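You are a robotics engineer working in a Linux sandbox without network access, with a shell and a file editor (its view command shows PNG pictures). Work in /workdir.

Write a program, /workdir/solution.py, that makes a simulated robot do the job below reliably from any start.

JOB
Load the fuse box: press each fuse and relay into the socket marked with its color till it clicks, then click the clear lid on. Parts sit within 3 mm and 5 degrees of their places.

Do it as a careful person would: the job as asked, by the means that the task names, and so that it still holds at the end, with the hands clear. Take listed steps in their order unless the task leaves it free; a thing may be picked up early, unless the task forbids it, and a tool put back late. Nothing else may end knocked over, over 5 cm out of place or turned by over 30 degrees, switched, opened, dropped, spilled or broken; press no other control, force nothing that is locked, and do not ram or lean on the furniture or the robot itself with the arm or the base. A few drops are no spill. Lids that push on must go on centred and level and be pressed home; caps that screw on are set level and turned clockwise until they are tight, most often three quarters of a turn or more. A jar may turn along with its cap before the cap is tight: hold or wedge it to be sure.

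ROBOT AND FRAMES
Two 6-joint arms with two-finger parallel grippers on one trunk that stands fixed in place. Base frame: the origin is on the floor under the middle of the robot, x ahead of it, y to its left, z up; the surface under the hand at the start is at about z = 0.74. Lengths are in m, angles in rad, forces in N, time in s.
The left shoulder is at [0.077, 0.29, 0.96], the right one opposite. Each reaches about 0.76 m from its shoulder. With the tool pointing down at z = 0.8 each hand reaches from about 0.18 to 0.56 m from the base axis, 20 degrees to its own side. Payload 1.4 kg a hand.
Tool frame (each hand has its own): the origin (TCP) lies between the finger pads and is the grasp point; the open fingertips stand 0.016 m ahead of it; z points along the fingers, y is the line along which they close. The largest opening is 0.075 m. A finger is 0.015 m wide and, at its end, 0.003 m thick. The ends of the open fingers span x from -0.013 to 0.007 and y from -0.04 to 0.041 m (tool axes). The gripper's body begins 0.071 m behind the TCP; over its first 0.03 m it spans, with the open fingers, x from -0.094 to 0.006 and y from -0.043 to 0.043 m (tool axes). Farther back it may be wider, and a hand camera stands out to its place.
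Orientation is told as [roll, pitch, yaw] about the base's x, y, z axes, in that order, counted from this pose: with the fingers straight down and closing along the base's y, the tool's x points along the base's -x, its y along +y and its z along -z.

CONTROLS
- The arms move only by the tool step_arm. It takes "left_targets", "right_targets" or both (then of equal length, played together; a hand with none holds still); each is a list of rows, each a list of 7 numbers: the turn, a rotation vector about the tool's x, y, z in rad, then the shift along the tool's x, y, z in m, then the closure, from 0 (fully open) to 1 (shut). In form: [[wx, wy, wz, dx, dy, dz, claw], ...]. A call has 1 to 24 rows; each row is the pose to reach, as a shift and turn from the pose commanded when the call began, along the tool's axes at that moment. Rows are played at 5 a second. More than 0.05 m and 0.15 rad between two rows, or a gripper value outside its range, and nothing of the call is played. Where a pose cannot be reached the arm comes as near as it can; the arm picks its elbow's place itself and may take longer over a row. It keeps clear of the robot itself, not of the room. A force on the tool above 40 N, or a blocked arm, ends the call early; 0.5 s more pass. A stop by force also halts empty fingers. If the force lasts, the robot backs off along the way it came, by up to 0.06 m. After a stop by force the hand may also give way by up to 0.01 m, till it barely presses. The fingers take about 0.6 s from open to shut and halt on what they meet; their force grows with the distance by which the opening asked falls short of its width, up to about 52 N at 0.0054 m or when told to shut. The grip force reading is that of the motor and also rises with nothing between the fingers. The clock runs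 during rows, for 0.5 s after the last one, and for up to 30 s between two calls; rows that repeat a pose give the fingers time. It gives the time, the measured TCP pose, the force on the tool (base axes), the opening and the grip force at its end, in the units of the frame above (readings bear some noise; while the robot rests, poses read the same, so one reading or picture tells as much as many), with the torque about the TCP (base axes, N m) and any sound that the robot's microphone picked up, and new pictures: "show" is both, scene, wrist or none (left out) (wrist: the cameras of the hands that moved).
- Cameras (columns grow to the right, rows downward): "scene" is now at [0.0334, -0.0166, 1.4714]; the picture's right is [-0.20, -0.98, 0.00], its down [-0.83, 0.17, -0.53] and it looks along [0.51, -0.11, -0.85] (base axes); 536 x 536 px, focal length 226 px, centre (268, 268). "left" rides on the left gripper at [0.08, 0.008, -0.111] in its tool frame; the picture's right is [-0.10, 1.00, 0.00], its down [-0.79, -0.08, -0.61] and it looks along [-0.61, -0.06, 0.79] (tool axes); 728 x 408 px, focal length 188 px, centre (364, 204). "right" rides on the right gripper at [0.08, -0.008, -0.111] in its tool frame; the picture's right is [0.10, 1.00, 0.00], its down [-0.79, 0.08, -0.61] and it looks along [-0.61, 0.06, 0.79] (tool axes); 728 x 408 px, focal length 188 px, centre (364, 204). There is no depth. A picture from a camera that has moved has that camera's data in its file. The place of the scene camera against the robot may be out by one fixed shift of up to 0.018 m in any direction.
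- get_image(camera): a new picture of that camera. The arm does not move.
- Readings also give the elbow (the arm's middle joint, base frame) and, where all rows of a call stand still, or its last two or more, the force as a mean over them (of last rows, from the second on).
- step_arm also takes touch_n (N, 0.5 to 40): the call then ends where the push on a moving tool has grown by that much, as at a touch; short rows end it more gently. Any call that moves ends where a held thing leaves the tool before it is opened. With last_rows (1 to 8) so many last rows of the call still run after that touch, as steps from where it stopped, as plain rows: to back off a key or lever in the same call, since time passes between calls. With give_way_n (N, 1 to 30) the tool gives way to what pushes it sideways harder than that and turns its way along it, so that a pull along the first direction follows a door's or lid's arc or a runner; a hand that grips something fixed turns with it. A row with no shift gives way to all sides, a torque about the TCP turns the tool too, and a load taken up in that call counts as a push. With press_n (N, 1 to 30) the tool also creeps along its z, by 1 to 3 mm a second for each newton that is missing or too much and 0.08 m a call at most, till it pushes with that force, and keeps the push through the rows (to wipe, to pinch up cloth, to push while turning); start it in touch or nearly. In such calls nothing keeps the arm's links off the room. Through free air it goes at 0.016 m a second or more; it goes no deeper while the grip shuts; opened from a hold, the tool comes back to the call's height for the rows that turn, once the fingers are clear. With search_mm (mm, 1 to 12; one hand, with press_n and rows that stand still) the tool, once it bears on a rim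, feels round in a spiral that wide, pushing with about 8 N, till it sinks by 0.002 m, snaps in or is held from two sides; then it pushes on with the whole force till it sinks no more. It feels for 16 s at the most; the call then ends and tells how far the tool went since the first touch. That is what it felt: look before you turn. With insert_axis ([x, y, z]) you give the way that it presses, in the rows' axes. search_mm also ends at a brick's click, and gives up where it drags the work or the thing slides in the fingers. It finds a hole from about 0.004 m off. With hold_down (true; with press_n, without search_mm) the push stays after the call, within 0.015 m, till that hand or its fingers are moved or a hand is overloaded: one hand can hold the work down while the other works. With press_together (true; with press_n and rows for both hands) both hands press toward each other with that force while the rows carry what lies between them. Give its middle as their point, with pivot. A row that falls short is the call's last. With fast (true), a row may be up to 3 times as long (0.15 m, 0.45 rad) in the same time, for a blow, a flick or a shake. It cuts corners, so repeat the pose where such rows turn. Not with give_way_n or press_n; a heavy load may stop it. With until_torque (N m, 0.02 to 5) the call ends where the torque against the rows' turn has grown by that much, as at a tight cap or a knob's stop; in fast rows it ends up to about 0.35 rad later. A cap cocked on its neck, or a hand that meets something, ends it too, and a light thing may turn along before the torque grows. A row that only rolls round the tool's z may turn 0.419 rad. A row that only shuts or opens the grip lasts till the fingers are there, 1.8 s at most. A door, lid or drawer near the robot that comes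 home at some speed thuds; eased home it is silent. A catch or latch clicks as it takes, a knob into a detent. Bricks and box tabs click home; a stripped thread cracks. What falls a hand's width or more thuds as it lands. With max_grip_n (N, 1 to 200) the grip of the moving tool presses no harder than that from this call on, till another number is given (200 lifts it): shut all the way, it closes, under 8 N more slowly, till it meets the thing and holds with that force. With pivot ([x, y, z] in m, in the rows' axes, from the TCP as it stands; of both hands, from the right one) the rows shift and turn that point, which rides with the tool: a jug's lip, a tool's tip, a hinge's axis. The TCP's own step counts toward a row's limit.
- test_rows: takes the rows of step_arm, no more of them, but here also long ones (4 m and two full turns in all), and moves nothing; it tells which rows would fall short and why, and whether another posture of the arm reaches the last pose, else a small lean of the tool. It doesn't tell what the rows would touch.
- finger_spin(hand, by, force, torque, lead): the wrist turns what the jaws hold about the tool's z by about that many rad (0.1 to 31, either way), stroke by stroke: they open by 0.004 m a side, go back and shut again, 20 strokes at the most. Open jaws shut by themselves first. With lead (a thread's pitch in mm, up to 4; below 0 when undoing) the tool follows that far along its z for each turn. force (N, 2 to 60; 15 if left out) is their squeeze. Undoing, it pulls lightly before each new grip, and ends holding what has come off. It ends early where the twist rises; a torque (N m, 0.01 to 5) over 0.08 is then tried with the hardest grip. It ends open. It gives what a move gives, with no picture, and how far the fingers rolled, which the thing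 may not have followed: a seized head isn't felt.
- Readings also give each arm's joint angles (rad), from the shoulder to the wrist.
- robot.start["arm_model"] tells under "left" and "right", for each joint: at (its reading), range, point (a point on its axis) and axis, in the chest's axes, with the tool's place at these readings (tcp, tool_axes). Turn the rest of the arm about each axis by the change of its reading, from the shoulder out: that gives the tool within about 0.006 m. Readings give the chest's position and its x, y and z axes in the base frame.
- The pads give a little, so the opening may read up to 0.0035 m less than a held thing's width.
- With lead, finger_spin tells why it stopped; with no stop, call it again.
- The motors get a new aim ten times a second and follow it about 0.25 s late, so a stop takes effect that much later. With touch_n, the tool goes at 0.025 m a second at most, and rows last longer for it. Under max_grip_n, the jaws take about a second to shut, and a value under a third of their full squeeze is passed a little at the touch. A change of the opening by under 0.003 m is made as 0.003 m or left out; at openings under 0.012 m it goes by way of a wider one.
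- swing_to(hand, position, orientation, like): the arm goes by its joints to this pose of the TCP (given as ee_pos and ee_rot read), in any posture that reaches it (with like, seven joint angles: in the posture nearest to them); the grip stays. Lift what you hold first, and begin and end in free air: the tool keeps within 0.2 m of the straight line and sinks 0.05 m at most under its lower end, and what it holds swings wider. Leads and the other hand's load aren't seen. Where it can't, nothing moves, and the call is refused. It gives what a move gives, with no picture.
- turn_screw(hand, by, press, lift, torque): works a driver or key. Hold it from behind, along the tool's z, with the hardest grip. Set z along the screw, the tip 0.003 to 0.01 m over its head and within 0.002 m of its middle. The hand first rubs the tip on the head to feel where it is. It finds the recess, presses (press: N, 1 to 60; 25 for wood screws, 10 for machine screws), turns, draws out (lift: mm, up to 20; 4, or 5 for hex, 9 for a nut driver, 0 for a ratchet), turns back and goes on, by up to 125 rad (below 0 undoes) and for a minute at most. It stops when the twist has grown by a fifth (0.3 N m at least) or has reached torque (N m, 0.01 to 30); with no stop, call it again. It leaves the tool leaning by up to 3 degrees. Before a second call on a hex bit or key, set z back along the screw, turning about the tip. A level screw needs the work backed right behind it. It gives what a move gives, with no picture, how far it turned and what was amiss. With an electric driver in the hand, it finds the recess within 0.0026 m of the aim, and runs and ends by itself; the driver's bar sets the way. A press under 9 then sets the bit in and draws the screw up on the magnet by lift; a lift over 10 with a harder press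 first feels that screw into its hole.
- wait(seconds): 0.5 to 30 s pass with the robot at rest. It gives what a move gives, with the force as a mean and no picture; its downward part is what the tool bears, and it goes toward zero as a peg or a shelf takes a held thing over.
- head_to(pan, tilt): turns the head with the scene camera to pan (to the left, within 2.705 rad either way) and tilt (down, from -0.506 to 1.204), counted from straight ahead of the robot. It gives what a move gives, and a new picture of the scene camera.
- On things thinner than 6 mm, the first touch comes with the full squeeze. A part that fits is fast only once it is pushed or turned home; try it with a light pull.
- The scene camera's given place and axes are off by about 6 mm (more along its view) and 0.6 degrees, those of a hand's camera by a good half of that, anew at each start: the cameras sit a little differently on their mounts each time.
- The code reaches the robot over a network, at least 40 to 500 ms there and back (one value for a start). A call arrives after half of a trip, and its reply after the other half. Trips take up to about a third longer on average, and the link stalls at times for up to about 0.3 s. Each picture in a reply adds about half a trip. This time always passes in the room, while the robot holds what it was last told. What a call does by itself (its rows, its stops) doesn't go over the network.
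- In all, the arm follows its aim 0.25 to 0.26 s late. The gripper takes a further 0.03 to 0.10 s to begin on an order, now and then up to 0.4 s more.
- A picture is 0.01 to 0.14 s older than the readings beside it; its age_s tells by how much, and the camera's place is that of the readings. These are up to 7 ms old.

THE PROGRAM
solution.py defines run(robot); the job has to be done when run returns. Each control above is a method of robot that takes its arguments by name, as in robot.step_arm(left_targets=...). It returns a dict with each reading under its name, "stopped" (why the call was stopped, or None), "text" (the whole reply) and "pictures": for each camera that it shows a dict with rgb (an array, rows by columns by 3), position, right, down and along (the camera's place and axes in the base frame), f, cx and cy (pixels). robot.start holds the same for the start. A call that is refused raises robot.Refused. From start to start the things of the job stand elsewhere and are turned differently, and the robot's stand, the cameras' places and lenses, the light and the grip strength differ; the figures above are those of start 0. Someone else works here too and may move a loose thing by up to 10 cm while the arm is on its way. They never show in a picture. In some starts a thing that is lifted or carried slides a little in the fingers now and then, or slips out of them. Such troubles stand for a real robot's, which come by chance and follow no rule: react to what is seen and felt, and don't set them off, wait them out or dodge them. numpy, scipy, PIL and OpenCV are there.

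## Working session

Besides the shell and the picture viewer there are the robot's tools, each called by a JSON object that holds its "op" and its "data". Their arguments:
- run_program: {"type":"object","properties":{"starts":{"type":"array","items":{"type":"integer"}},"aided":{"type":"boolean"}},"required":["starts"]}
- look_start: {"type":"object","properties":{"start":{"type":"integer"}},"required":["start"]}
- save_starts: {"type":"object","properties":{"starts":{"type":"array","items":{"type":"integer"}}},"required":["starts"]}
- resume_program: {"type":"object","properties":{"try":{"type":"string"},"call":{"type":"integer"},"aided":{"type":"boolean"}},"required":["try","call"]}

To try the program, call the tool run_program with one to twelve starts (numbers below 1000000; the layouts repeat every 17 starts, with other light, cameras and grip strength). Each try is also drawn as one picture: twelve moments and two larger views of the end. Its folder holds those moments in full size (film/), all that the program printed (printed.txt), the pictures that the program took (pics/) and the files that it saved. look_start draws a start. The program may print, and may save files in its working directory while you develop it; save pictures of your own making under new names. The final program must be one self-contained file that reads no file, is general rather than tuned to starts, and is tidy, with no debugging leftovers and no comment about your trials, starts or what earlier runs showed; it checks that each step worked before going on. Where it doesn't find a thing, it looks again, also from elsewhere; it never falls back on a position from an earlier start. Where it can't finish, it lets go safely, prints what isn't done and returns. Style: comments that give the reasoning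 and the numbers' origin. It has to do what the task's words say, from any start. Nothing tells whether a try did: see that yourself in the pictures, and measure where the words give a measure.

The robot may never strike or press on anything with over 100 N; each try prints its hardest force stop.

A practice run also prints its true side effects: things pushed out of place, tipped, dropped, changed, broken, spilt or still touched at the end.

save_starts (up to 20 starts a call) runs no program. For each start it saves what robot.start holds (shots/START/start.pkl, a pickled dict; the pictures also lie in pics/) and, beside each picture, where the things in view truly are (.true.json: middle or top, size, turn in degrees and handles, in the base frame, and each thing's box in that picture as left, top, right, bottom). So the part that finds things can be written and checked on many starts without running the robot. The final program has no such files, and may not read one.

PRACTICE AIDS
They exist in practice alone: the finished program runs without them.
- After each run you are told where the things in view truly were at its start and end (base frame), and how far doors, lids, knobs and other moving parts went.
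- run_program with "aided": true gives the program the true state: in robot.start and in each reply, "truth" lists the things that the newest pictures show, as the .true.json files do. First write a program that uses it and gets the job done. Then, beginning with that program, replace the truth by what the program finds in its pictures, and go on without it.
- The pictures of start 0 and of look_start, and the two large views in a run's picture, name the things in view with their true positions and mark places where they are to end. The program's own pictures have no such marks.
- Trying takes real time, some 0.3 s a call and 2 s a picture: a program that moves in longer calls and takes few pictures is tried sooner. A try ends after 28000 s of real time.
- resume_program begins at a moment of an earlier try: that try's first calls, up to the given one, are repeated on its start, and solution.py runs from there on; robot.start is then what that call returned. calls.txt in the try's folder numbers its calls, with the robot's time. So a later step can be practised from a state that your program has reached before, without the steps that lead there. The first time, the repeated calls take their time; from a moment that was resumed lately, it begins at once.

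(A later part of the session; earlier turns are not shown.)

```bash
cd /workdir; cat src/60_survey.py src/70_grasps.py
```

```text
# ---------------------------------------------------------------- surveying the table

def park(rig, side):
    if np.abs(rig.angles(side) - rig.PARKED[side]).max() > 0.1:
        rig.travel(side, rig.PARKED[side])


def calibrate(rig, side):
    """Look at the panel from at least four postures that differ widely; returns the pictures."""
    postures, views = [rig.PARKED[side]], []
    for _ in range(14):
        unsure = np.sqrt(rig.calibration.covariance.diagonal()[Calibration.BENCH[3:]])
        lost = unsure.max() > 0.02
        target = RANDOM.normal(size=3) * unsure * (0.6 if len(postures) > 1 else 0)
        angles, _ = rig.viewpoints(side, target, (0.27, 0.36) if lost else (0.19, 0.34), (55 if lost else 35, 90), 9000)
        if not len(angles):
            continue
        novelty = norm((angles[:, None] - postures) * [2, 2, 1.5, 1, 1, 0.6]).min(1)
        postures.append(angles[novelty.argmax() if views else novelty.argmin()])
        rig.travel(side, postures[-1])
        view = rig.look(side)
        if view.found.get("panel", 0) > 0.55:
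            views.append(view)
        if len(views) >= 4 and rig.calibration.fit_fingers(views):
            rig.frames = rig.calibration.frames()
            return views
    raise Setback(f"the {side} camera does not find the fuse panel")


def table_spots(rig, step=0.035):
    """Bench points that cover the table as far as the arms reach, at the height of a lying fuse."""
    x, y = grid(np.arange(-0.24, 0.3, step), np.arange(-0.52, 0.52, step))
    spots = np.c_[x, y, 0 * x]
    spots[:, 2] = surface_height(spots) + 0.006
    across = apply(inv(rig.frames["base"]), spots)[:, 1]
    return spots[(LEAFLET.distance(spots) > 0.005) & (across > -0.66) & (across < 0.43)]


def cover(rig, side, spots, views, most, need=2.0):
    """Take pictures, the most useful first, till each spot has been seen well `need` times."""
    def worth(view):
        return np.clip((sharpness(view, spots) - 0.35) / 0.45, 0, 1)     # 0.8 px/mm shows a fuse's blades

    missing = need - sum(worth(view) for view in views)
    trial = View(rig.robot.start["pictures"][side], side)
    trial.hands, taken = rig.hands_in_view(side)[:1], []
    while len(taken) < most and (missing > 0.3).any():
        angles, cameras = rig.viewpoints(side, spots[missing > 0.3], (0.17, 0.33), (35, 90), 4000)
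        gains = []
        for goal, trial.camera in zip(angles, cameras):
            gains.append(np.minimum(worth(trial), np.maximum(missing, 0) ** 2 / need).sum()
                         / (4 + np.abs(goal - rig.angles(side)).max()) * 4)
        if max(gains, default=0) < 0.02 * len(spots):
            break
        rig.travel(side, angles[np.argmax(gains)])
        taken.append(rig.look(side))
        missing = missing - worth(taken[-1])
    return taken


def colour_cast(views, spots):
    """A camera's colour cast, from the mat in its pictures."""
    mat = spots[spots[:, 2] < BOARD_Z * MM]
    colours = np.vstack([sample(view.smooth, view.project(mat))[sharpness(view, mat) > 0.4] for view in views])
    return np.median(chroma(colours), 0) - chroma(SURFACE_COLOURS["mat"])


def find_parts(rig, parts, views):
    """Set the poses of the parts that the pictures show.

    The lid goes first, since through it the board looks as grey as a relay; white and brown go
    last, since glare gives other parts those colours.
    """
    spots, parts = table_spots(rig, SPOT_STEP), sorted(parts, key=lambda part: (part.name in ("white", "brown"), part.kind == "fuse"))
    for part in parts:
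        part.pose = None
    for group in ([part for part in parts if part.kind == "lid"], [part for part in parts if part.kind != "lid"]):
        for part, places in zip(group, candidates(group, views, spots, rig.resting()) if group else []):
            places = [place for place in places if all(norm(place - decoy) > 0.025 for decoy in part.decoys)]
            at, fit, _ = locate(part, places, views, rig.occluders(), 1.5)[0]
            part.pose = at if fit > (0.5 if part.kind == "lid" else 0.12) else None


def survey(rig):
    """Calibrate both arms, picture the whole table and find the parts."""
    views = []
    park(rig, "left")
    for side in SIDES[::-1]:
        own = calibrate(rig, side)
        spots = table_spots(rig)
        across = apply(inv(rig.frames["base"]), spots)[:, 1]
        own += cover(rig, side, spots[across < -0.1] if side == "right" else spots[across > -0.3], views + own, 6)
        rig.hands[side].cast[:] = colour_cast(own, spots)
        views += own
        park(rig, side)
    find_parts(rig, rig.loose, views)
    rig.unseen = []
    return views


def aim_camera(rig, side, place, distance, elevation, merit):
    """Bring a camera to the clear viewpoint of a place that `merit` rates best, for the least travel."""
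    trial = View(rig.robot.start["pictures"][side], side)
    own, others = rig.hands_in_view(side)[:1], rig.arm_shapes(other(side), False)
    for spare in (0.07, 0.2):
        angles, cameras = rig.viewpoints(side, place, distance + np.array([0, spare]), elevation, 12000, 300)
        merits = []
        for goal, trial.camera in zip(angles, cameras):
            trial.hands = own + [(inv(trial.camera) @ frame, solid) for frame, solid in others]
            merits.append(merit(trial) / norm(trial.camera[:3, 3] - place) / (3 + np.abs(goal - rig.angles(side)).max()))
        if max(merits, default=0) > 0.1:
            return rig.travel(side, angles[np.argmax(merits)])
    raise Setback(f"the {side} camera finds no viewpoint")


def close_look(rig, side, part, earlier):
    """A picture of a resting part from close by, and from a direction unlike those of earlier ones."""
    place, size, things = part.pose[:3, 3], part.solid.high[0], rig.occluders([part])
    probes = place + corners((-1, 1), (-1, 1), (0.5,)) * size / MM

    def merit(view):
        sight = unit(view.camera[:3, 3] - place)
        novelty = min([norm(unit(old.camera[:3, 3] - place) - sight) for old in earlier] + [1.0])
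        return view.sees(probes, things).mean() ** 3 * (0.1 + novelty)

    aim_camera(rig, side, place, 0.08 + 2 * size, (35, 85), merit)
    return rig.look(side)


def nearer_side(rig, place):
    """The arm to look at a place with. The left one does most of the picking, so it is favoured."""
    left, right = (norm(apply(rig.frames["base"], ARM_BASE[side][None])[0] - place) for side in SIDES)
    return "left" if left < max(right, 0.62) else "right"


def search(rig, part):
    """Find a part anew: first round the place where it was last, then on the whole table."""
    spots = table_spots(rig)
    for radius in (0.15, 2.0) if part.pose is not None else (2.0,):
        near = spots[norm(spots - (0 if part.pose is None else part.pose[:3, 3])) < radius]
        sides, views = np.array([nearer_side(rig, spot) for spot in near]), []
        for side in np.unique(sides).tolist():
            park(rig, other(side))
            views += cover(rig, side, near[sides == side], views, 6)
        find_parts(rig, [part], views)
        if part.pose is not None:
            return
    part.decoys = []
    raise Setback(f"the {part} is nowhere to be seen")


def inspect(rig, part):
    """Make sure of a resting part's pose in pictures from close by, searching for it if it has gone."""
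    for _ in range(4):
        if part.pose is None:
            search(rig, part)
        side, views = nearer_side(rig, part.pose[:3, 3]), []
        park(rig, other(side))
        while len(views) < 5:
            views.append(close_look(rig, side, part, views))
            if len(views) > 1:
                at, part.fit, lead = locate(part, [part.pose[:3, 3]], views, rig.occluders([part]), 0.7)[0]
                # Bare metal and glare pass for a faint white or grey part, so those have to show better.
                found = part.fit > {"white": 0.6, "horn": 0.42, "clear": 0.55}.get(part.name, 0.18)
                if found:
                    moved, part.pose = norm(at[:3, 3] - part.pose[:3, 3]) > 0.012, at
                    if (lead > 300 and not moved) or len(views) == 5:
                        return
                elif len(views) > 2 or part.fit < 0.1:
                    break
        part.decoys.append(part.pose[:3, 3])
        search(rig, part)
    raise Setback(f"the {part} does not show clearly")
# ---------------------------------------------------------------- choosing grasps

PAD = np.stack(grid(np.arange(-7, 7, 2), [0], np.arange(-11, 16, 2)), -1) * MM      # 4 square mm for each spot
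FINGER_ENDS = corners((FINGER_PROFILE[0][1], FINGER_FRONT), (0,), (FINGER_TIP,))
HALF_TURN = turn(2, [0, np.pi])          # every part fits its place both ways round


class Grasps:
    """Poses of the tool in a part's frame, each with its width, the stroke that a finger opens beyond that, and a merit."""

    def __init__(self, poses, widths, strokes, merits):
        self.poses, self.widths, self.strokes, self.merits = poses, widths, strokes, merits

    def __len__(self):
        return len(self.merits)

    def __getitem__(self, keep):
        return Grasps(*(column[keep] for column in vars(self).values()))

    def __add__(self, more):
        return Grasps(*map(np.concatenate, zip(vars(self).values(), vars(more).values())))

    def rated(self, bonus):
        return Grasps(self.poses, self.widths, self.strokes, self.merits + bonus)

    def best(self, count):
        """The best few, with some chance in it so that they differ, and a second try differs from the first."""
        return self[np.argsort(-self.merits - RANDOM.normal(size=len(self)) * 0.08)[:count]]


def grasps_across(part, frames, leans):
    """Grasps that close along the y axes of frames in the part, leaning (degrees) about those axes."""
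    lean, dx, dz = grid(leans * DEG, np.arange(-12, 13, 3) * MM, np.arange(-26, 5, 1.5) * MM)
    found = []
    for frame in frames:
        reach = part.span @ frame[:3, 1]
        poses = frame @ turn(1, lean) @ TOOL_DOWN @ shift(np.c_[dx, 0 * dx + (reach.max() + reach.min()) / 2, dz])
        spots = apply(poses, PAD)
        touch = within(spots, -part.half, part.half)
        area, middle = 4 * touch.sum(1), (spots * touch[..., None]).sum(1) / (touch.sum(1, keepdims=True) + 1e-9)
        # Much pad on the body forgives an error of the aim; pads near the pins' line make the push straight.
        merits = np.minimum(area / 110, 1) + area / 800 - norm(middle[:, :2]) / 0.03
        found.append(Grasps(poses, 0 * dx + np.ptp(reach), 0 * dx, merits)[area > 45])
    return functools.reduce(Grasps.__add__, found)


def grip_width(part, in_hand):
    return np.ptp(part.span @ in_hand[1, :3])


def square_grasps(part):
    return grasps_across(part, turn(2, np.arange(4) * np.pi / 2), np.arange(0, 360, 10))


def side_angle(part, directions):
    """How far directions in the part's frame are from the normal of a side that it should lie on."""
    return np.arccos(np.clip(np.abs(directions[..., int(part.kind == "fuse"):2]).max(-1), 0, 1))


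def carrying_grasps(part):
    """Grasps at any yaw, which are good enough to carry a part to a better place and to lay it on its side."""
    main = part.pose[:2, np.abs(part.pose[2, :3]).argmin()]
    yaws = np.arctan2(main[1], main[0]) + np.arange(0, 360, 15) * DEG
    grasps = grasps_across(part, pose(part.pose[:3, :3].T) @ turn(2, yaws), np.arange(-70, 41, 7.5))
    closing = np.abs(grasps.poses[:, :3, 1])
    # A skew part turns as the fingers shut, and pin ends give less hold than a face.
    return grasps.rated(-1.5 * np.arccos(np.minimum(closing.max(1), 1)) - 0.5 * closing[:, 2] ** 2
                        - 3 * np.maximum(side_angle(part, grasps.poses[:, :3, 2]) - 45 * DEG, 0))


def feasible(rig, side, part, at, grasps, strokes, floor, most=500):
    """The grasps that can be made from above on a part at a pose, each with the widest stroke that has room.

    The fingertips stay `floor` above the body's underside.
    """
    tools = at @ grasps.poses
    lowest = apply(tools, FINGER_ENDS)[..., 2].min(1) - apply(at, part.body.box)[:, 2].min()
    grasps = grasps[(lowest > floor) & (tools[:, 2, 2] < -0.3) & (np.abs(tools[:, 2, 1]) < 0.6)]
    tools = at @ grasps.poses
    room = np.minimum(rig.room(side, tools), rig.room(side, shift(UP * PICK_RISE) @ tools))
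    grasps = grasps.rated(2 * np.minimum(room, 0.25) - 0.5 * (1 + tools[:, 2, 2]))[room > 0.02].best(4 * most)
    things = rig.scenery([part])
    gaps = separation(at @ grasps.poses, BODY, things, 0.015)
    grasps = grasps.rated(gaps / 0.03)[gaps > 0.004].best(2 * most)
    grasps.strokes[:] = 0
    for stroke, width in itertools.product(strokes, np.unique(grasps.widths.round(3))):
        rest = np.flatnonzero((grasps.strokes == 0) & (grasps.widths.round(3) == width))
        gaps = separation(at @ grasps.poses[rest], hand_shape(width, 0, stroke + 0.001), things, 0.003)
        grasps.strokes[rest[gaps > 0.0003]] = stroke
    return grasps.rated(grasps.strokes / 0.008)[grasps.strokes > 0].best(most)


def pick_grasps(rig, side, part, grasps):
    return feasible(rig, side, part, part.pose, grasps, (0.008, 0.005, 0.003, 0.002), 0.0005)


def pushing_grasps(rig, side, part):
    """Grasps with which the part can be pressed into its socket: by its head, and a fuse by its broad faces."""
    grasps = square_grasps(part)
    grasps = grasps[(grasps.poses[:, 2, 2] < -np.cos(36 * DEG)) & (grasps.widths < 2.1 * part.half[1])]
    grasps = grasps.rated(-0.3 * (grasps.widths > 0.05))          # the handle's rounded ends hold the lid less squarely
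    return functools.reduce(Grasps.__add__, [feasible(rig, side, part, socket, grasps, [RELEASE], 0.004, 150)
                                             for socket in rig.frames["panel"] @ part.socket @ HALF_TURN])


def shared_grasps(gives, takes, most=2500):
    """Pairs of grasps with which one hand can take the part from the other, and their merits; the best come first."""
    gives, takes = (grasps[index] for grasps, index in zip((gives, takes), grid(np.arange(len(gives)), np.arange(len(takes)))))
    merits, apart = gives.merits + takes.merits, (gives.poses[:, :3, 2] * takes.poses[:, :3, 2]).sum(1) < 0.35
    keep = np.flatnonzero(apart)
    keep = keep[np.argsort(-merits[keep] - RANDOM.normal(size=len(keep)) * 0.4)[:most]]
    gives, takes, gaps = gives[keep], takes[keep], np.full(len(keep), 0.006)
    widths = np.c_[gives.widths, takes.widths].round(3)
    for pair, (back, away) in itertools.product(np.unique(widths, axis=0), [(0, 0), (0.015, 0), (0, 0.015)]):
        rest = np.flatnonzero((widths == pair).all(1) & (gaps > 0.0015))
        relative = shift(UP * away) @ inv(gives.poses[rest]) @ takes.poses[rest] @ shift(-UP * back)
        giver = [(np.eye(4), hand_shape(pair[0], stroke=RELEASE))]
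        gaps[rest] = np.minimum(gaps[rest], separation(relative, hand_shape(pair[1], stroke=2 * RELEASE), giver, 0.006))
    merits = merits[keep] + gaps / 0.006
    order = np.argsort(-merits)
    order = order[gaps[order] > 0.0015]
    return gives[order], takes[order], merits[order]


def meeting_places(rig, giver, give, take, count=12000):
    """Poses of a part, low over the table between the arms, at which both hands can hold it; the best come first."""
    places = rig.frames["base"] @ pose(Rotation.random(count, RANDOM).as_matrix(),
                                       RANDOM.uniform((0.3, -0.08, 0.8), (0.44, 0.08, 0.92), (count, 3)))
    places = places[np.maximum((places @ give)[:, 2, 2], (places @ take)[:, 2, 2]) < 0]
    room = np.min([rig.room(side, places @ grasp @ shift(-UP * back)) for back in (0, STAND_OFF)
                   for side, grasp in ((giver, give), (other(giver), take))], 0)
    order = np.argsort(2 * places[:, 2, 3] - np.minimum(room, 0.5))[:80]
    places = places[order[room[order] > 0.1]]
    for grasp in (give, take, take @ shift(-UP * STAND_OFF)):
        places = places[separation(places @ grasp, hand_shape(0.05), rig.scenery()) > 0.02]
    return places


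def free_places(rig, side, part, count=6000):
    """Tool poses that lay the held part on its side on the bare mat between the arms; the best come first.

    The lid is too large for that, and goes back to where it was taken from.
    """
    if part.kind == "lid":
        return (shift(0.002 * UP) @ part.taken_from @ inv(part.pose))[None]
    spots = apply(rig.frames["base"], RANDOM.uniform((0.27, -0.04, 0), (0.37, 0.2, 0), (count, 3)))
    tools = (turn(2, RANDOM.uniform(-np.pi, np.pi, count)) @ turn(1, RANDOM.uniform(-55, 35, count) * DEG)
             @ turn(0, RANDOM.normal(size=count) * 0.1) @ TOOL_DOWN)
    lowest = np.minimum(apply(tools @ part.pose, part.solid.points)[..., 2].min(1), apply(tools, FINGER_ENDS)[..., 2].min(1))
    spots[:, 2] = MAT_Z * MM + 0.01
    space = clearance(spots[:, None], rig.scenery()[1:], 0.075)
    tools[:, :3, 3] = spots - (tools @ part.pose)[:, :3, 3]
    tools[:, 2, 3] = MAT_Z * MM + 0.002 - lowest
    room = np.minimum(rig.room(side, tools), rig.room(side, shift(UP * PICK_RISE) @ tools))
    merits = space / 0.05 + np.minimum(room, 0.3) - 2 * side_angle(part, (tools @ part.pose)[:, 2, :3])
    order = np.argsort(-merits)
    tools = tools[order[room[order] > 0.08][:400]]
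    return tools[(separation(tools, BODY, rig.scenery()) > 0.008)
                 & (separation(tools, hand_shape(rig.hands[side].opening, 0, 3 * RELEASE), rig.scenery()) > 0)]


def drag_moves(rig, side, part, count=20000):
    """Start and end poses of shut fingertips that draw a part by its top to where it is easier to take; and merits."""
    top = apply(part.pose, part.solid.points)[:, 2].max()
    tools = pose(Rotation.random(count, RANDOM).as_matrix())
    tools = tools[tools[:, 2, 2] < -np.cos(65 * DEG)]
    ends = apply(tools, corners((-8, 7), (-3, 3), (FINGER_TIP,)))
    weights = np.exp(-(ends[..., 2:] - ends[..., 2:].min(1, keepdims=True)) / 0.002)
    tools[:, :3, 3] = part.pose[:3, 3] - (ends * weights).sum(1) / weights.sum(1)
    tools[:, 2, 3] = top - ends[..., 2].min(1)
    tools = tools[rig.room(side, tools) > 0.03][:600]
    things, base = rig.scenery([part]), apply(rig.frames["base"], ARM_BASE[side][None])[0]
    tools = tools[separation(tools, hand_shape(0), things) > 0.004]
    if not len(tools):
        return tools, tools, np.zeros(0)
    ways = apply(turn(2, RANDOM.uniform(-np.pi, np.pi, 600)), np.array([[1.0, 0, 0]]))[:, 0] * RANDOM.uniform(0.025, 0.06, (600, 1))
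    tools, goals = tools[RANDOM.integers(len(tools), size=600)], part.pose[:3, 3] + ways
    good = (rig.room(side, shift(ways) @ tools) > 0.03) & (np.abs(surface_height(goals) - surface_height(part.pose[None, :3, 3])) < 0.001)
    for share in (0.25, 0.5, 0.75, 1):
        good[good] = ((separation(shift(share * ways[good]) @ tools[good], hand_shape(0), things) > 0.004)
                      & (separation(shift(share * ways[good] + UP * 0.004) @ part.pose, part.solid, things) > 0))
    # What lies beside the part is judged on a ring at its height, which the surface under it does not touch.
    around = apply(turn(2, np.arange(12) * np.pi / 6), np.array([[0.022, 0, 0.006], [0.034, 0, 0.006]])).reshape(-1, 3)
    crowding = (clearance((goals[:, None] + around)[:, :, None], things) < 0.001).mean(1)
    merits = -np.maximum(norm((goals - base)[:, :2]), 0.5) / 0.05 - 4 * crowding + tools[:, 2, 2] * -0.5
    return tools[good], shift(ways[good]) @ tools[good], merits[good]
```

```bash
cd /workdir; cat src/80_steps.py src/90_job.py; cat hooks.py
```

```text
# ---------------------------------------------------------------- handling the parts

def squared(part, in_hand):
    """A pose in the hand as the pads leave it: midway between them, with a face flat on each."""
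    axis = in_hand[:3, np.abs(in_hand[1, :3]).argmax()]
    axis = axis * np.sign(axis[1])
    swing = untwist(np.r_[unit(np.cross(axis, [0, 1, 0])) * np.arccos(min(axis[1], 1)), 0, 0, 0])
    return pose(swing[:3, :3] @ in_hand[:3, :3], in_hand[:3, 3] * [1, 0, 1])


def fit_held(part, tool, views, things, doubt):
    """A held part's pose in the hand as pictures show it, and the sightings of it.

    The pads leave it free only to slide along them and to turn between them; `doubt` scales how far.
    """
    sigma, steps, start = np.array([0.015, 0.06 * doubt, 0.015, 0.002 * doubt, 0.0007, 0.002 * doubt]), np.zeros(6), part.pose
    spread = sigma[:, None] * np.kron(np.eye(2), start[:3, :3])
    if part.kind == "lid":
        at, part.fit = fit_lid(part, tool @ start, spread, views, things)
        return inv(tool) @ at, []

    def placed(tries):
        moved = untwist(tries * sigma)
        return pose(moved[..., :3, :3] @ start[:3, :3], start[:3, 3] + moved[..., :3, 3])

    for width in (1.0, 0.5, 0.5 / doubt):
        seen = [Sighting(view, part, tool @ placed(steps), things) for view in views]
        for one in seen:
            one.learn(tool @ placed(steps + width * RANDOM.normal(size=(40, 6))))
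        steps, _ = maximise(lambda tries: sum(one.rate(tool @ placed(tries), blades=True) for one in seen) - 12 * (tries ** 2).sum(1),
                            steps, 1.5 * width * np.eye(6), first=800, rounds=7, crowd=120)
    at, part.fit = polish(part, tool @ placed(steps), tool @ start, spread, views, things)
    return inv(tool) @ at, seen


def measure(rig, side, views, doubt):
    part = rig.hands[side].held
    part.pose, seen = fit_held(part, rig.frames[side], views, rig.occluders([part]), doubt)
    return seen


def reorient(part, tool, seen):
    """Correct which way round a held part is. Only clear signs overrule what the close looks told."""
    options = part.pose @ part.lookalikes
    scores = np.array([sum(one.detail(tool @ option) + 2 * one.printed(tool @ option) for one in seen) for option in options])
    part.pose = options[(scores - np.where(part.lookalikes[:, 2, 2] > 0.5, 30 * (np.abs(part.lookalikes[:, 0, 0]) < 0.5), 600)).argmax()]


def last_look(rig, side, part):
    """Check from right above that nobody has moved a part, and correct its place."""
    view, things = rig.look(side), rig.occluders([part])
    if part.kind == "lid":
        at, fit = fit_lid(part, part.pose, np.diag([0.01, 0.01, 0.015, 0.002, 0.002, 0.001]), [view], things)
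        there = fit > 0.5
    else:
        seen = [Sighting(view, part, part.pose, things)]
        if seen[0].worth(part.pose) < 200:
            return
        at, _ = best_pose(seen, part.pose, (0, 0, 0.03, 0.002, 0.002, 0), first=300, rounds=5, crowd=60, elite=5)
        there = quality(at, seen) > 0.25 * part.fit - 0.05
    if not there or norm(at[:3, 3] - part.pose[:3, 3]) > 0.008:
        raise Setback(f"the {part} is not where it was")
    part.pose[:3, 3] += 0.7 * (at - part.pose)[:3, 3]


def pick(rig, side, part, grasp, force=200):
    """Take a resting part from above."""
    hand = rig.hands[side]
    park(rig, other(side))
    rig.grip(side, grasp.widths + 2 * grasp.strokes)
    rig.travel(side, rig.angles(side, shift(UP * PICK_RISE) @ part.pose @ grasp.poses))
    last_look(rig, side, part)
    goal = part.pose @ grasp.poses
    clear = apply(part.pose, part.body.box)[:, 2].max() + 0.003 - apply(goal, FINGER_ENDS)[:, 2].min()
    rig.settle(side, shift(UP * np.clip(clear, 0.004, 0.025)) @ goal, (0.0015, 0.0015, 0.003), 3)
    rig.settle(side, shift(UP * -0.0005) @ goal, (0.003, 0.003, 0.002), 2)
    if rig.frames[side][2, 3] > goal[2, 3] + 0.004:
        raise Setback(f"the {side} fingers came down on something beside the {part}")
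    rig.grip(side, 0, force)
    # The pads give by up to 3.5 mm; a skew part may turn to its least width.
    if not (grasp.widths - 0.005 if force == 200 else 0.005) < hand.opening < grasp.widths + 0.003:
        rig.grip(side, grasp.widths + 2 * grasp.strokes)
        raise Setback(f"the {side} fingers did not shut on the {part}")
    hand.held, part.taken_from, part.pose, part.decoys = part, part.pose, inv(rig.frames[side]) @ part.pose, []
    if force == 200:
        part.pose = squared(part, part.pose)
    if not rig.rise(side):
        raise Setback(f"the {part} did not come free")


def lay_down(rig, side):
    """Put the held part on the bare mat, where it is easy to take again."""
    part = rig.hands[side].held
    park(rig, other(side))
    tools = free_places(rig, side, part)
    if not len(tools):
        raise Setback(f"there is no free place for the {part}")
    tool = tools[np.abs(rig.angles(side, tools[:8]) - rig.angles(side)).max(1).argmin()]
    rig.travel(side, rig.angles(side, shift(UP * PICK_RISE) @ tool))
    rig.settle(side, tool, (0.01, 0.01, 0.002), 2)
    rig.let_go(side, 2.5 * RELEASE)
    if part.kind != "lid":
        part.pose = lay(part, part.pose)
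    rig.rise(side)


def drag(rig, side, part, start, end):
    """Draw a part along by pressing the shut fingertips on its top; the rubber grips better than the table."""
    park(rig, other(side))
    rig.grip(side, 0)
    rig.travel(side, rig.angles(side, shift(UP * 0.025) @ start))
    rig.look(side)
    rig.settle(side, shift(UP * 0.004) @ start, (0.002, 0.002, 0.004), 3)
    rig.slide(side, start, 0.1, 4.0)
    rig.slide(side, end, 0.15, 4.0)
    part.pose = shift((rig.frames[side] - start)[:3, 3] * [1, 1, 0]) @ part.pose
    rig.rise(side)


def best_meeting(rig, giver, gives, takes):
    """The best two grasps for a hand-over that both arms can reach: (merit, give, take, places); or None."""
    gives, takes, merits = shared_grasps(gives, takes)
    for k in range(min(len(merits), 12)):
        places = meeting_places(rig, giver, gives.poses[k], takes.poses[k])
        if len(places):
            return merits[k], gives[k], takes[k], places


def hand_over(rig, giver):
    """Pass the held part to the other hand, which takes it by its head."""
    taker, part = other(giver), rig.hands[giver].held
    pushing, take = pushing_grasps(rig, taker, part), None
    for _ in range(4):
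        give = Grasps(inv(part.pose)[None], grip_width(part, part.pose)[None], np.zeros(1), np.zeros(1))
        # Once the hands face each other, a grasp near the first one saves moving both again.
        near = [] if take is None else shared_grasps(give, pushing[np.abs(pushing.poses - take.poses)[:, :3, :3].max((1, 2)) < 0.2])[1]
        near = near[rig.room(taker, rig.frames[giver] @ part.pose @ near.poses) > 0.04] if len(near) else []
        if len(near):
            break
        meeting = best_meeting(rig, giver, give, pushing)
        if not meeting:
            raise Setback(f"the {part} cannot be handed over as it is held")
        _, _, take, places = meeting
        if rig.gaps(giver, rig.angles(giver, places[:1] @ give.poses))[0] < rig.TRAVEL_MARGIN:
            park(rig, taker)
        rig.travel(giver, rig.angles(giver, places[0] @ give.poses[0]))
        rig.grip(taker, take.widths + 4 * RELEASE)
        rig.travel(taker, rig.angles(taker, rig.frames[giver] @ part.pose @ take.poses @ shift(-UP * STAND_OFF)))
        seen = measure(rig, giver, [rig.look(side) for side in SIDES], 1.5)
        reorient(part, rig.frames[giver], seen)
    else:
        raise Setback(f"the hands do not agree on the {part}")
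    take, at = near[0], rig.frames[giver] @ part.pose
    rig.settle(taker, at @ take.poses @ shift(-UP * 0.02), (0.002,) * 3, 2)
    rig.settle(taker, at @ take.poses, (0.0015,) * 3, 3)
    rig.grip(taker, 0)
    if abs(rig.hands[taker].opening + 0.001 - take.widths) > 0.004:
        rig.grip(taker, take.widths + 4 * RELEASE)
        rig.slide(taker, rig.frames[taker] @ shift(-UP * STAND_OFF))
        raise Setback(f"the {taker} fingers did not shut on the {part}")
    rig.let_go(giver)
    rig.hands[taker].held, part.pose = part, squared(part, inv(rig.frames[taker]) @ part.pose)
    rig.slide(giver, rig.frames[giver] @ shift(-UP * STAND_OFF))


def watch(rig, side, part, at):
    """Bring a free hand's camera to where it sees the other's part side-on, with the panel's marks round it."""
    probes = apply(at, np.vstack(part.pins + [part.body.box]) * 1.1)
    marks, things = apply(rig.frames["panel"], PANEL_SPOTS), rig.occluders([part])

    def merit(view):
        sight = unit(view.camera[:3, 3] - at[:3, 3])
        return (view.sees(probes, things).mean() ** 2 * (0.1 + (sight @ rig.frames[other(side)][:3, 1]) ** 2) * (1.1 - sight[2] ** 2)
                * min(view.sees(marks, things).sum() / 90, 1) ** 2 * 3)

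    aim_camera(rig, side, at[:3, 3], 0.07 + 1.5 * part.solid.high[0], (12, 60), merit)


def insert(rig, side):
    """Press the held part into its socket, with both cameras on it."""
    part, watcher = rig.hands[side].held, other(side)
    socket = (part.socket @ HALF_TURN)[rig.room(side, rig.frames["panel"] @ part.socket @ HALF_TURN @ inv(part.pose)).argmax()]

    def tool(height, aside=(0, 0)):
        """The tool's pose with the part that high over its seat."""
        return rig.frames["panel"] @ shift([*aside, height]) @ socket @ inv(part.pose)

    def height():
        return (inv(rig.frames["panel"] @ socket) @ rig.frames[side] @ part.pose)[2, 3]

    def check(doubt):
        measure(rig, side, [rig.look(watcher), rig.look(side)], doubt)
        if rig.room(side, tool(0)) < -0.02 or separation(tool(0)[None], hand_shape(rig.hands[side].opening), rig.scenery())[0] < -0.001:
            raise Setback(f"the {part} sits too awkwardly in the {side} hand")

    # The lid has to come in over the seated relays, which stand 26 mm high.
    pins, aside = part.depth, (0, 0)
    above = rig.angles(side, tool(pins + (0.04 if part.kind == "lid" else 0.014)))
    if rig.gaps(side, above[None], rig.arm_shapes(watcher))[0] < 0.03:
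        park(rig, watcher)
    rig.travel(side, above)
    watch(rig, watcher, part, rig.frames["panel"] @ shift(UP * (pins + 0.005)) @ socket)
    check(2.0)
    for _ in range(5):
        rig.settle(side, tool(pins + 0.005), (0.002,) * 3, 2)
        check(1.0)
        rig.settle(side, tool(pins + 0.002, aside), (0.0007, 0.0005, 0.0015))
        rig.slide(side, tool(pins - 0.006, aside), 0.08, 1.5)
        if height() < pins - 0.003:
            break
        # The pins stand on the rim. Pictures that misled once may do so again, so the next try goes a little aside.
        rig.rise(side, 0.007)
        aside = RANDOM.normal(size=2) * 0.001
    else:
        raise Setback(f"the {part} does not find its socket")
    rig.clicked = False
    for force in np.arange(6, 37, 5):
        if not rig.slide(side, tool(0), 0.3, force) or rig.clicked:
            break
    rig.slide(side, tool(0), 0.3)
    measure(rig, side, [rig.look(watcher), rig.look(side)], 1.0)
    if height() > (0.004 if rig.clicked else 0.001):
        raise Setback(f"the {part} does not click home")
    rig.let_go(side)
    part.pose, part.seated = rig.frames["panel"] @ part.socket, True
    rig.rise(side)
# ---------------------------------------------------------------- the job

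def advance(rig, part):
    """Take a resting part to its socket, or else to a place from which that can be done."""
    inspect(rig, part)
    pushing, plans = {side: pushing_grasps(rig, side, part) for side in SIDES}, []
    for side in SIDES:
        direct = pick_grasps(rig, side, part, pushing[side]).best(1)
        if len(direct):
            plans.append((direct.merits[0] + 3, side, direct[0], False))
        elif len(pushing[other(side)]) and part.kind != "lid":
            meeting = best_meeting(rig, side, pick_grasps(rig, side, part, square_grasps(part)), pushing[other(side)])
            plans += [(meeting[0], side, meeting[1], True)] if meeting else []
    merit, side, grasp, passed = max(plans, key=lambda plan: plan[0], default=(0, None, None, None))
    if merit > 4.5:
        pick(rig, side, part, grasp)
        if passed:
            hand_over(rig, side)
        insert(rig, other(side) if passed else side)
    else:
        relocate(rig, part)


def relocate(rig, part):
    """Carry a part to the free mat; one that no hand can take well is drawn nearer first."""
    plans = []
    if part.kind != "lid":
        grasps = carrying_grasps(part)
        plans = [(best.merits[0], side, best[0]) for side in SIDES for best in [pick_grasps(rig, side, part, grasps).best(1)] if len(best)]
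    merit, side, grasp = max(plans, key=lambda plan: plan[0], default=(0, None, None))
    if merit < 1.0:
        moves = [(merits.max(), hand, starts[merits.argmax()], ends[merits.argmax()])
                 for hand in SIDES for starts, ends, merits in [drag_moves(rig, hand, part)] if len(merits)]
        if moves:
            _, hand, start, end = max(moves, key=lambda move: move[0])
            return drag(rig, hand, part, start, end)
    if not plans:
        raise Setback(f"neither hand can get at the {part}")
    pick(rig, side, part, grasp, 20)
    lay_down(rig, side)


def recover(rig):
    """After a setback: empty the hands and bring them clear."""
    for side in sorted(SIDES, key=lambda side: rig.hands[side].held is not None):
        for step in (rig.rise, lambda side: lay_down(rig, side) if rig.hands[side].held else None, lambda side: park(rig, side)):
            try:
                step(side)
            except Setback as setback:
                print(setback)


def attempt(rig, step, part):
    try:
        step(rig, part)
    except Setback as setback:
        print(setback)
        recover(rig)


def load_parts(rig):
    # From right to left, so that seated parts never hide the next socket from the left camera.
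    parts = sorted((part for part in rig.loose if part.kind != "lid"), key=lambda part: part.socket[1, 3])
    for _ in range(3):
        for part in parts:
            for _ in range(4):
                if not part.seated:
                    attempt(rig, advance, part)


def run(robot):
    rig = Rig(robot)
    rig.loose = all_parts()
    survey(rig)
    load_parts(rig)
"""dev only: logging round the robot"""
import sys,os,time,pickle,copy,traceback;sys.path.insert(0,'/workdir')
import fusebox as F,numpy as np
np.set_printoptions(precision=1,suppress=True,linewidth=200)
KEYS={'taken','heard',"right joints allow a turn about the tool's z of","left joints allow a turn about the tool's z of",'left_mean force','right_mean force'}
START=int(os.getcwd().split('start')[-1]) if 'start' in os.getcwd() else -1
R=[None]
class Proxy:
    def __init__(s,robot): s.r=robot;s.Refused=robot.Refused;s.start=robot.start;s.n=0;s.t=0;s.truth={};s.calls=[];s.note(robot.start);R[0]=s
    def note(s,o):
        s.t=o.get('t',s.t);s.last=o
        for x in o.get('truth') or []: s.truth[x['name']]=dict(x,n=s.n)
    def __getattr__(s,k):
        f=getattr(s.r,k)
        def g(**kw):
            s.n+=1
            try: o=f(**kw)
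            except s.Refused as e: log('REFUSED',k,str(e)[:200]);raise
            s.note(o)
            new=set(o)-KEYS
            if new: KEYS.update(new);log('new keys',{k:o[k] for k in new}) if s.n>3 else 0
            if o.get('stopped') or any(w in o['text'] for w in('out of reach','heard')):
                log('!',o.get('stopped'),[l[:200] for l in o['text'].split('\n') if any(w in l for w in('out of reach','heard'))])
            return o
        return g
def log(*a):
    with open('log.txt','a') as f: print('[%d %.0f]'%(R[0].n,R[0].t),*a,file=f)
F.print=lambda *a:(log('>>',*a),print(*a))
def strip(v):
    v=copy.copy(v);v.rgb=None;v.hands=[(f,s.tag) for f,s in v.hands if hasattr(s,'tag')];return v
VIEWS=[];EVENTS=[]
_hs=F.hand_solid
def hs(*a):
    s=_hs(*a);s.tag=a;return s
F.hand_solid=hs;F.LINK.tag='link'
def world(rig,p):
    for s,h in rig.hands.items():
        if h.held is p: return rig.frames[s]@p.pose
    return p.pose
def true(p):
    T=R[0].truth;t=T.get({'fuse':p.name+' maxi fuse','relay':p.name+' relay','lid':'fuse box lid'}[p.kind])
    if t is None or 'black fuse panel' not in T: return None
    return dict(t,c=np.array(t['centre'])-T['black fuse panel']['centre']-[0,0,.02])
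def err(rig,p):
    t,at=true(p),world(rig,p)
    if at is None: return 'None'
    if t is None: return 'at%s'%(at[:3,3]*1e3).round()
    c=F.apply(at,np.array([[0,0,(p.tip[0,2]+p.half[2])/2]]))[0]
    y=' yaw %.1f/%d q%.2f'%(np.degrees(np.arctan2(at[1,1],at[0,1]))%180,t['yaw']%180,p.fit) if p.kind=='lid' else ''
    return 'at%s e%s tilt %.1f/%d%s%s'%((c*1e3).round(),(c-t['c'])*1e3,np.degrees(np.arccos(np.clip(at[2,2],-1,1))),t['tilt'],y,' old'*(t['n']<R[0].n))
_look=F.Rig.look
def look(rig,side,*a,**k):
    before=rig.frames[side];v=_look(rig,side,*a,**k);v.n=rig.robot.n;v.innov=F.twist(F.inv(before)@rig.frames[side])*1e3;v.index=len(VIEWS)
    v.frames={k:np.array(x) for k,x in rig.frames.items()};v.open={s:h.opening for s,h in rig.hands.items()}
    v.parts={p.name:None if p.pose is None else np.array(world(rig,p)) for p in rig.loose};v.true={p.name:true(p) for p in rig.loose}
    if F.norm(v.innov[3:])>4 and rig.robot.t>110: log('  innov',side,v.innov[3:],v.found)
    VIEWS.append(strip(v));return v
F.Rig.look=look
def wrap(name,before=None,after=None):
    if not hasattr(F,name): return
    f=getattr(F,name)
    def g(*a,**k):
        c=before(*a,**k) if before else None
        o=f(*a,**k)
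        if after: after(c,o,*a,**k)
        return o
    setattr(F,name,g)
def gd(g):
    G=g.poses;return 'w%.0f s%.0f m%.1f y%s z%s p%s'%(g.widths*1e3,g.strokes*1e3,g.merits,G[:3,1].round(1),G[:3,2].round(1),(G[:3,3]*1e3).round())
wrap('inspect',lambda rig,p:len(VIEWS),lambda c,o,rig,p:log('INSPECT',p,'v%d-%d q%.2f'%(c,len(VIEWS)-1,p.fit),err(rig,p)))
wrap('search',lambda rig,p:log(' search',p,'q%.2f'%p.fit),lambda c,o,rig,p:log(' found',err(rig,p)))
wrap('pick',lambda rig,s,p,g,*a:log(' pick',s,gd(g),a),lambda c,o,rig,s,p,*a:log(' picked w%.1f'%(rig.hands[s].opening*1e3),err(rig,p)))
wrap('lay_down',lambda rig,s:rig.hands[s].held,lambda p,o,rig,s:log(' laid',err(rig,p)))
wrap('drag',lambda rig,s,p,a,b:log(' drag',s,(b-a)[:3,3]*1e3,err(rig,p)),lambda c,o,rig,s,p,*a:log(' dragged',err(rig,p)))
wrap('hand_over',lambda rig,s:rig.hands[s].held,lambda p,o,rig,s:log(' passed w%.1f'%(rig.hands[F.other(s)].opening*1e3),(F.inv(p.pose)[:3,3]*1e3).round(),F.inv(p.pose)[:3,2].round(1),err(rig,p)))
wrap('insert',lambda rig,s:rig.hands[s].held,lambda p,o,rig,s:log(' SEATED',p,err(rig,p)))
def m_after(c,o,rig,s,views,doubt):
    p=rig.hands[s].held;d=F.twist(F.pose(p.pose[:3,:3]@c[:3,:3].T,p.pose[:3,3]-c[:3,3]))
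    EVENTS.append(dict(kind='measure',side=s,views=[v.index for v in views],name=p.name,before=c,after=p.pose.copy(),tool=rig.frames[s].copy(),true=true(p),doubt=doubt,seated=[q.name for q in rig.loose if q.seated]))
    log('  measure#%d d'%(len(EVENTS)-1),d[:3]/F.DEG,d[3:]*1e3,err(rig,p),' '.join('%.2f'%v.found.get('panel',0) for v in views))
wrap('measure',lambda rig,s,*a:rig.hands[s].held.pose.copy(),m_after)
wrap('reorient',lambda p,*a:p.pose.copy(),lambda c,o,p,tool,seen:log('  reorient',(F.inv(c)@p.pose)[:3,[0,2]].T.ravel().round().astype(int),[[int(sum(s.printed(tool@c@k) for s in seen)),int(sum(s.pinned(tool@c@k).sum() for s in seen))] for k in (np.eye(4),F.turn(2,np.pi/2),F.turn(0,np.pi))]) if p.kind=='relay' or not np.allclose(c,p.pose) else 0)
_slide=F.Rig.slide
def slide(rig,side,goal,pace=.4,push=0.):
    o=_slide(rig,side,goal,pace,push);p=rig.hands[side].held
    if push and p and (push<2 or rig.clicked or push>30): log('   push %.0f'%push,err(rig,p),rig.hands[side].force)
    return o
F.Rig.slide=slide
def checkpoint(rig):
    r,rig.robot=rig.robot,None;pickle.dump(rig,open('ck%d.pkl'%r.n,'wb'));rig.robot=r;save(truth=r.truth)
def restore(robot,path):
    rig=pickle.load(open(path,'rb'));rig.robot=robot;robot.n=int(path.split('ck')[-1][:-4]);robot.start=dict(robot.start,pictures=pickle.load(open('/workdir/shots/0/start.pkl','rb'))['pictures'])
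    for p,q in zip(rig.loose,F.all_parts()): p.__dict__={**q.__dict__,**{k:p.__dict__[k] for k in('pose','seated','fit','decoys','taken_from')}}
    return rig
wrap('survey',None,lambda c,o,rig:(log('survey',[(p.name,err(rig,p)) for p in rig.loose if p.pose is None or (true(p) and F.norm(p.pose[:3,3]-true(p)['c'])>.015)]),checkpoint(rig)))
wrap('attempt',None,lambda c,o,rig,*a:checkpoint(rig))
def save(**kw): pickle.dump(dict(views=VIEWS,events=EVENTS,**kw),open('log.pkl','wb'))
```

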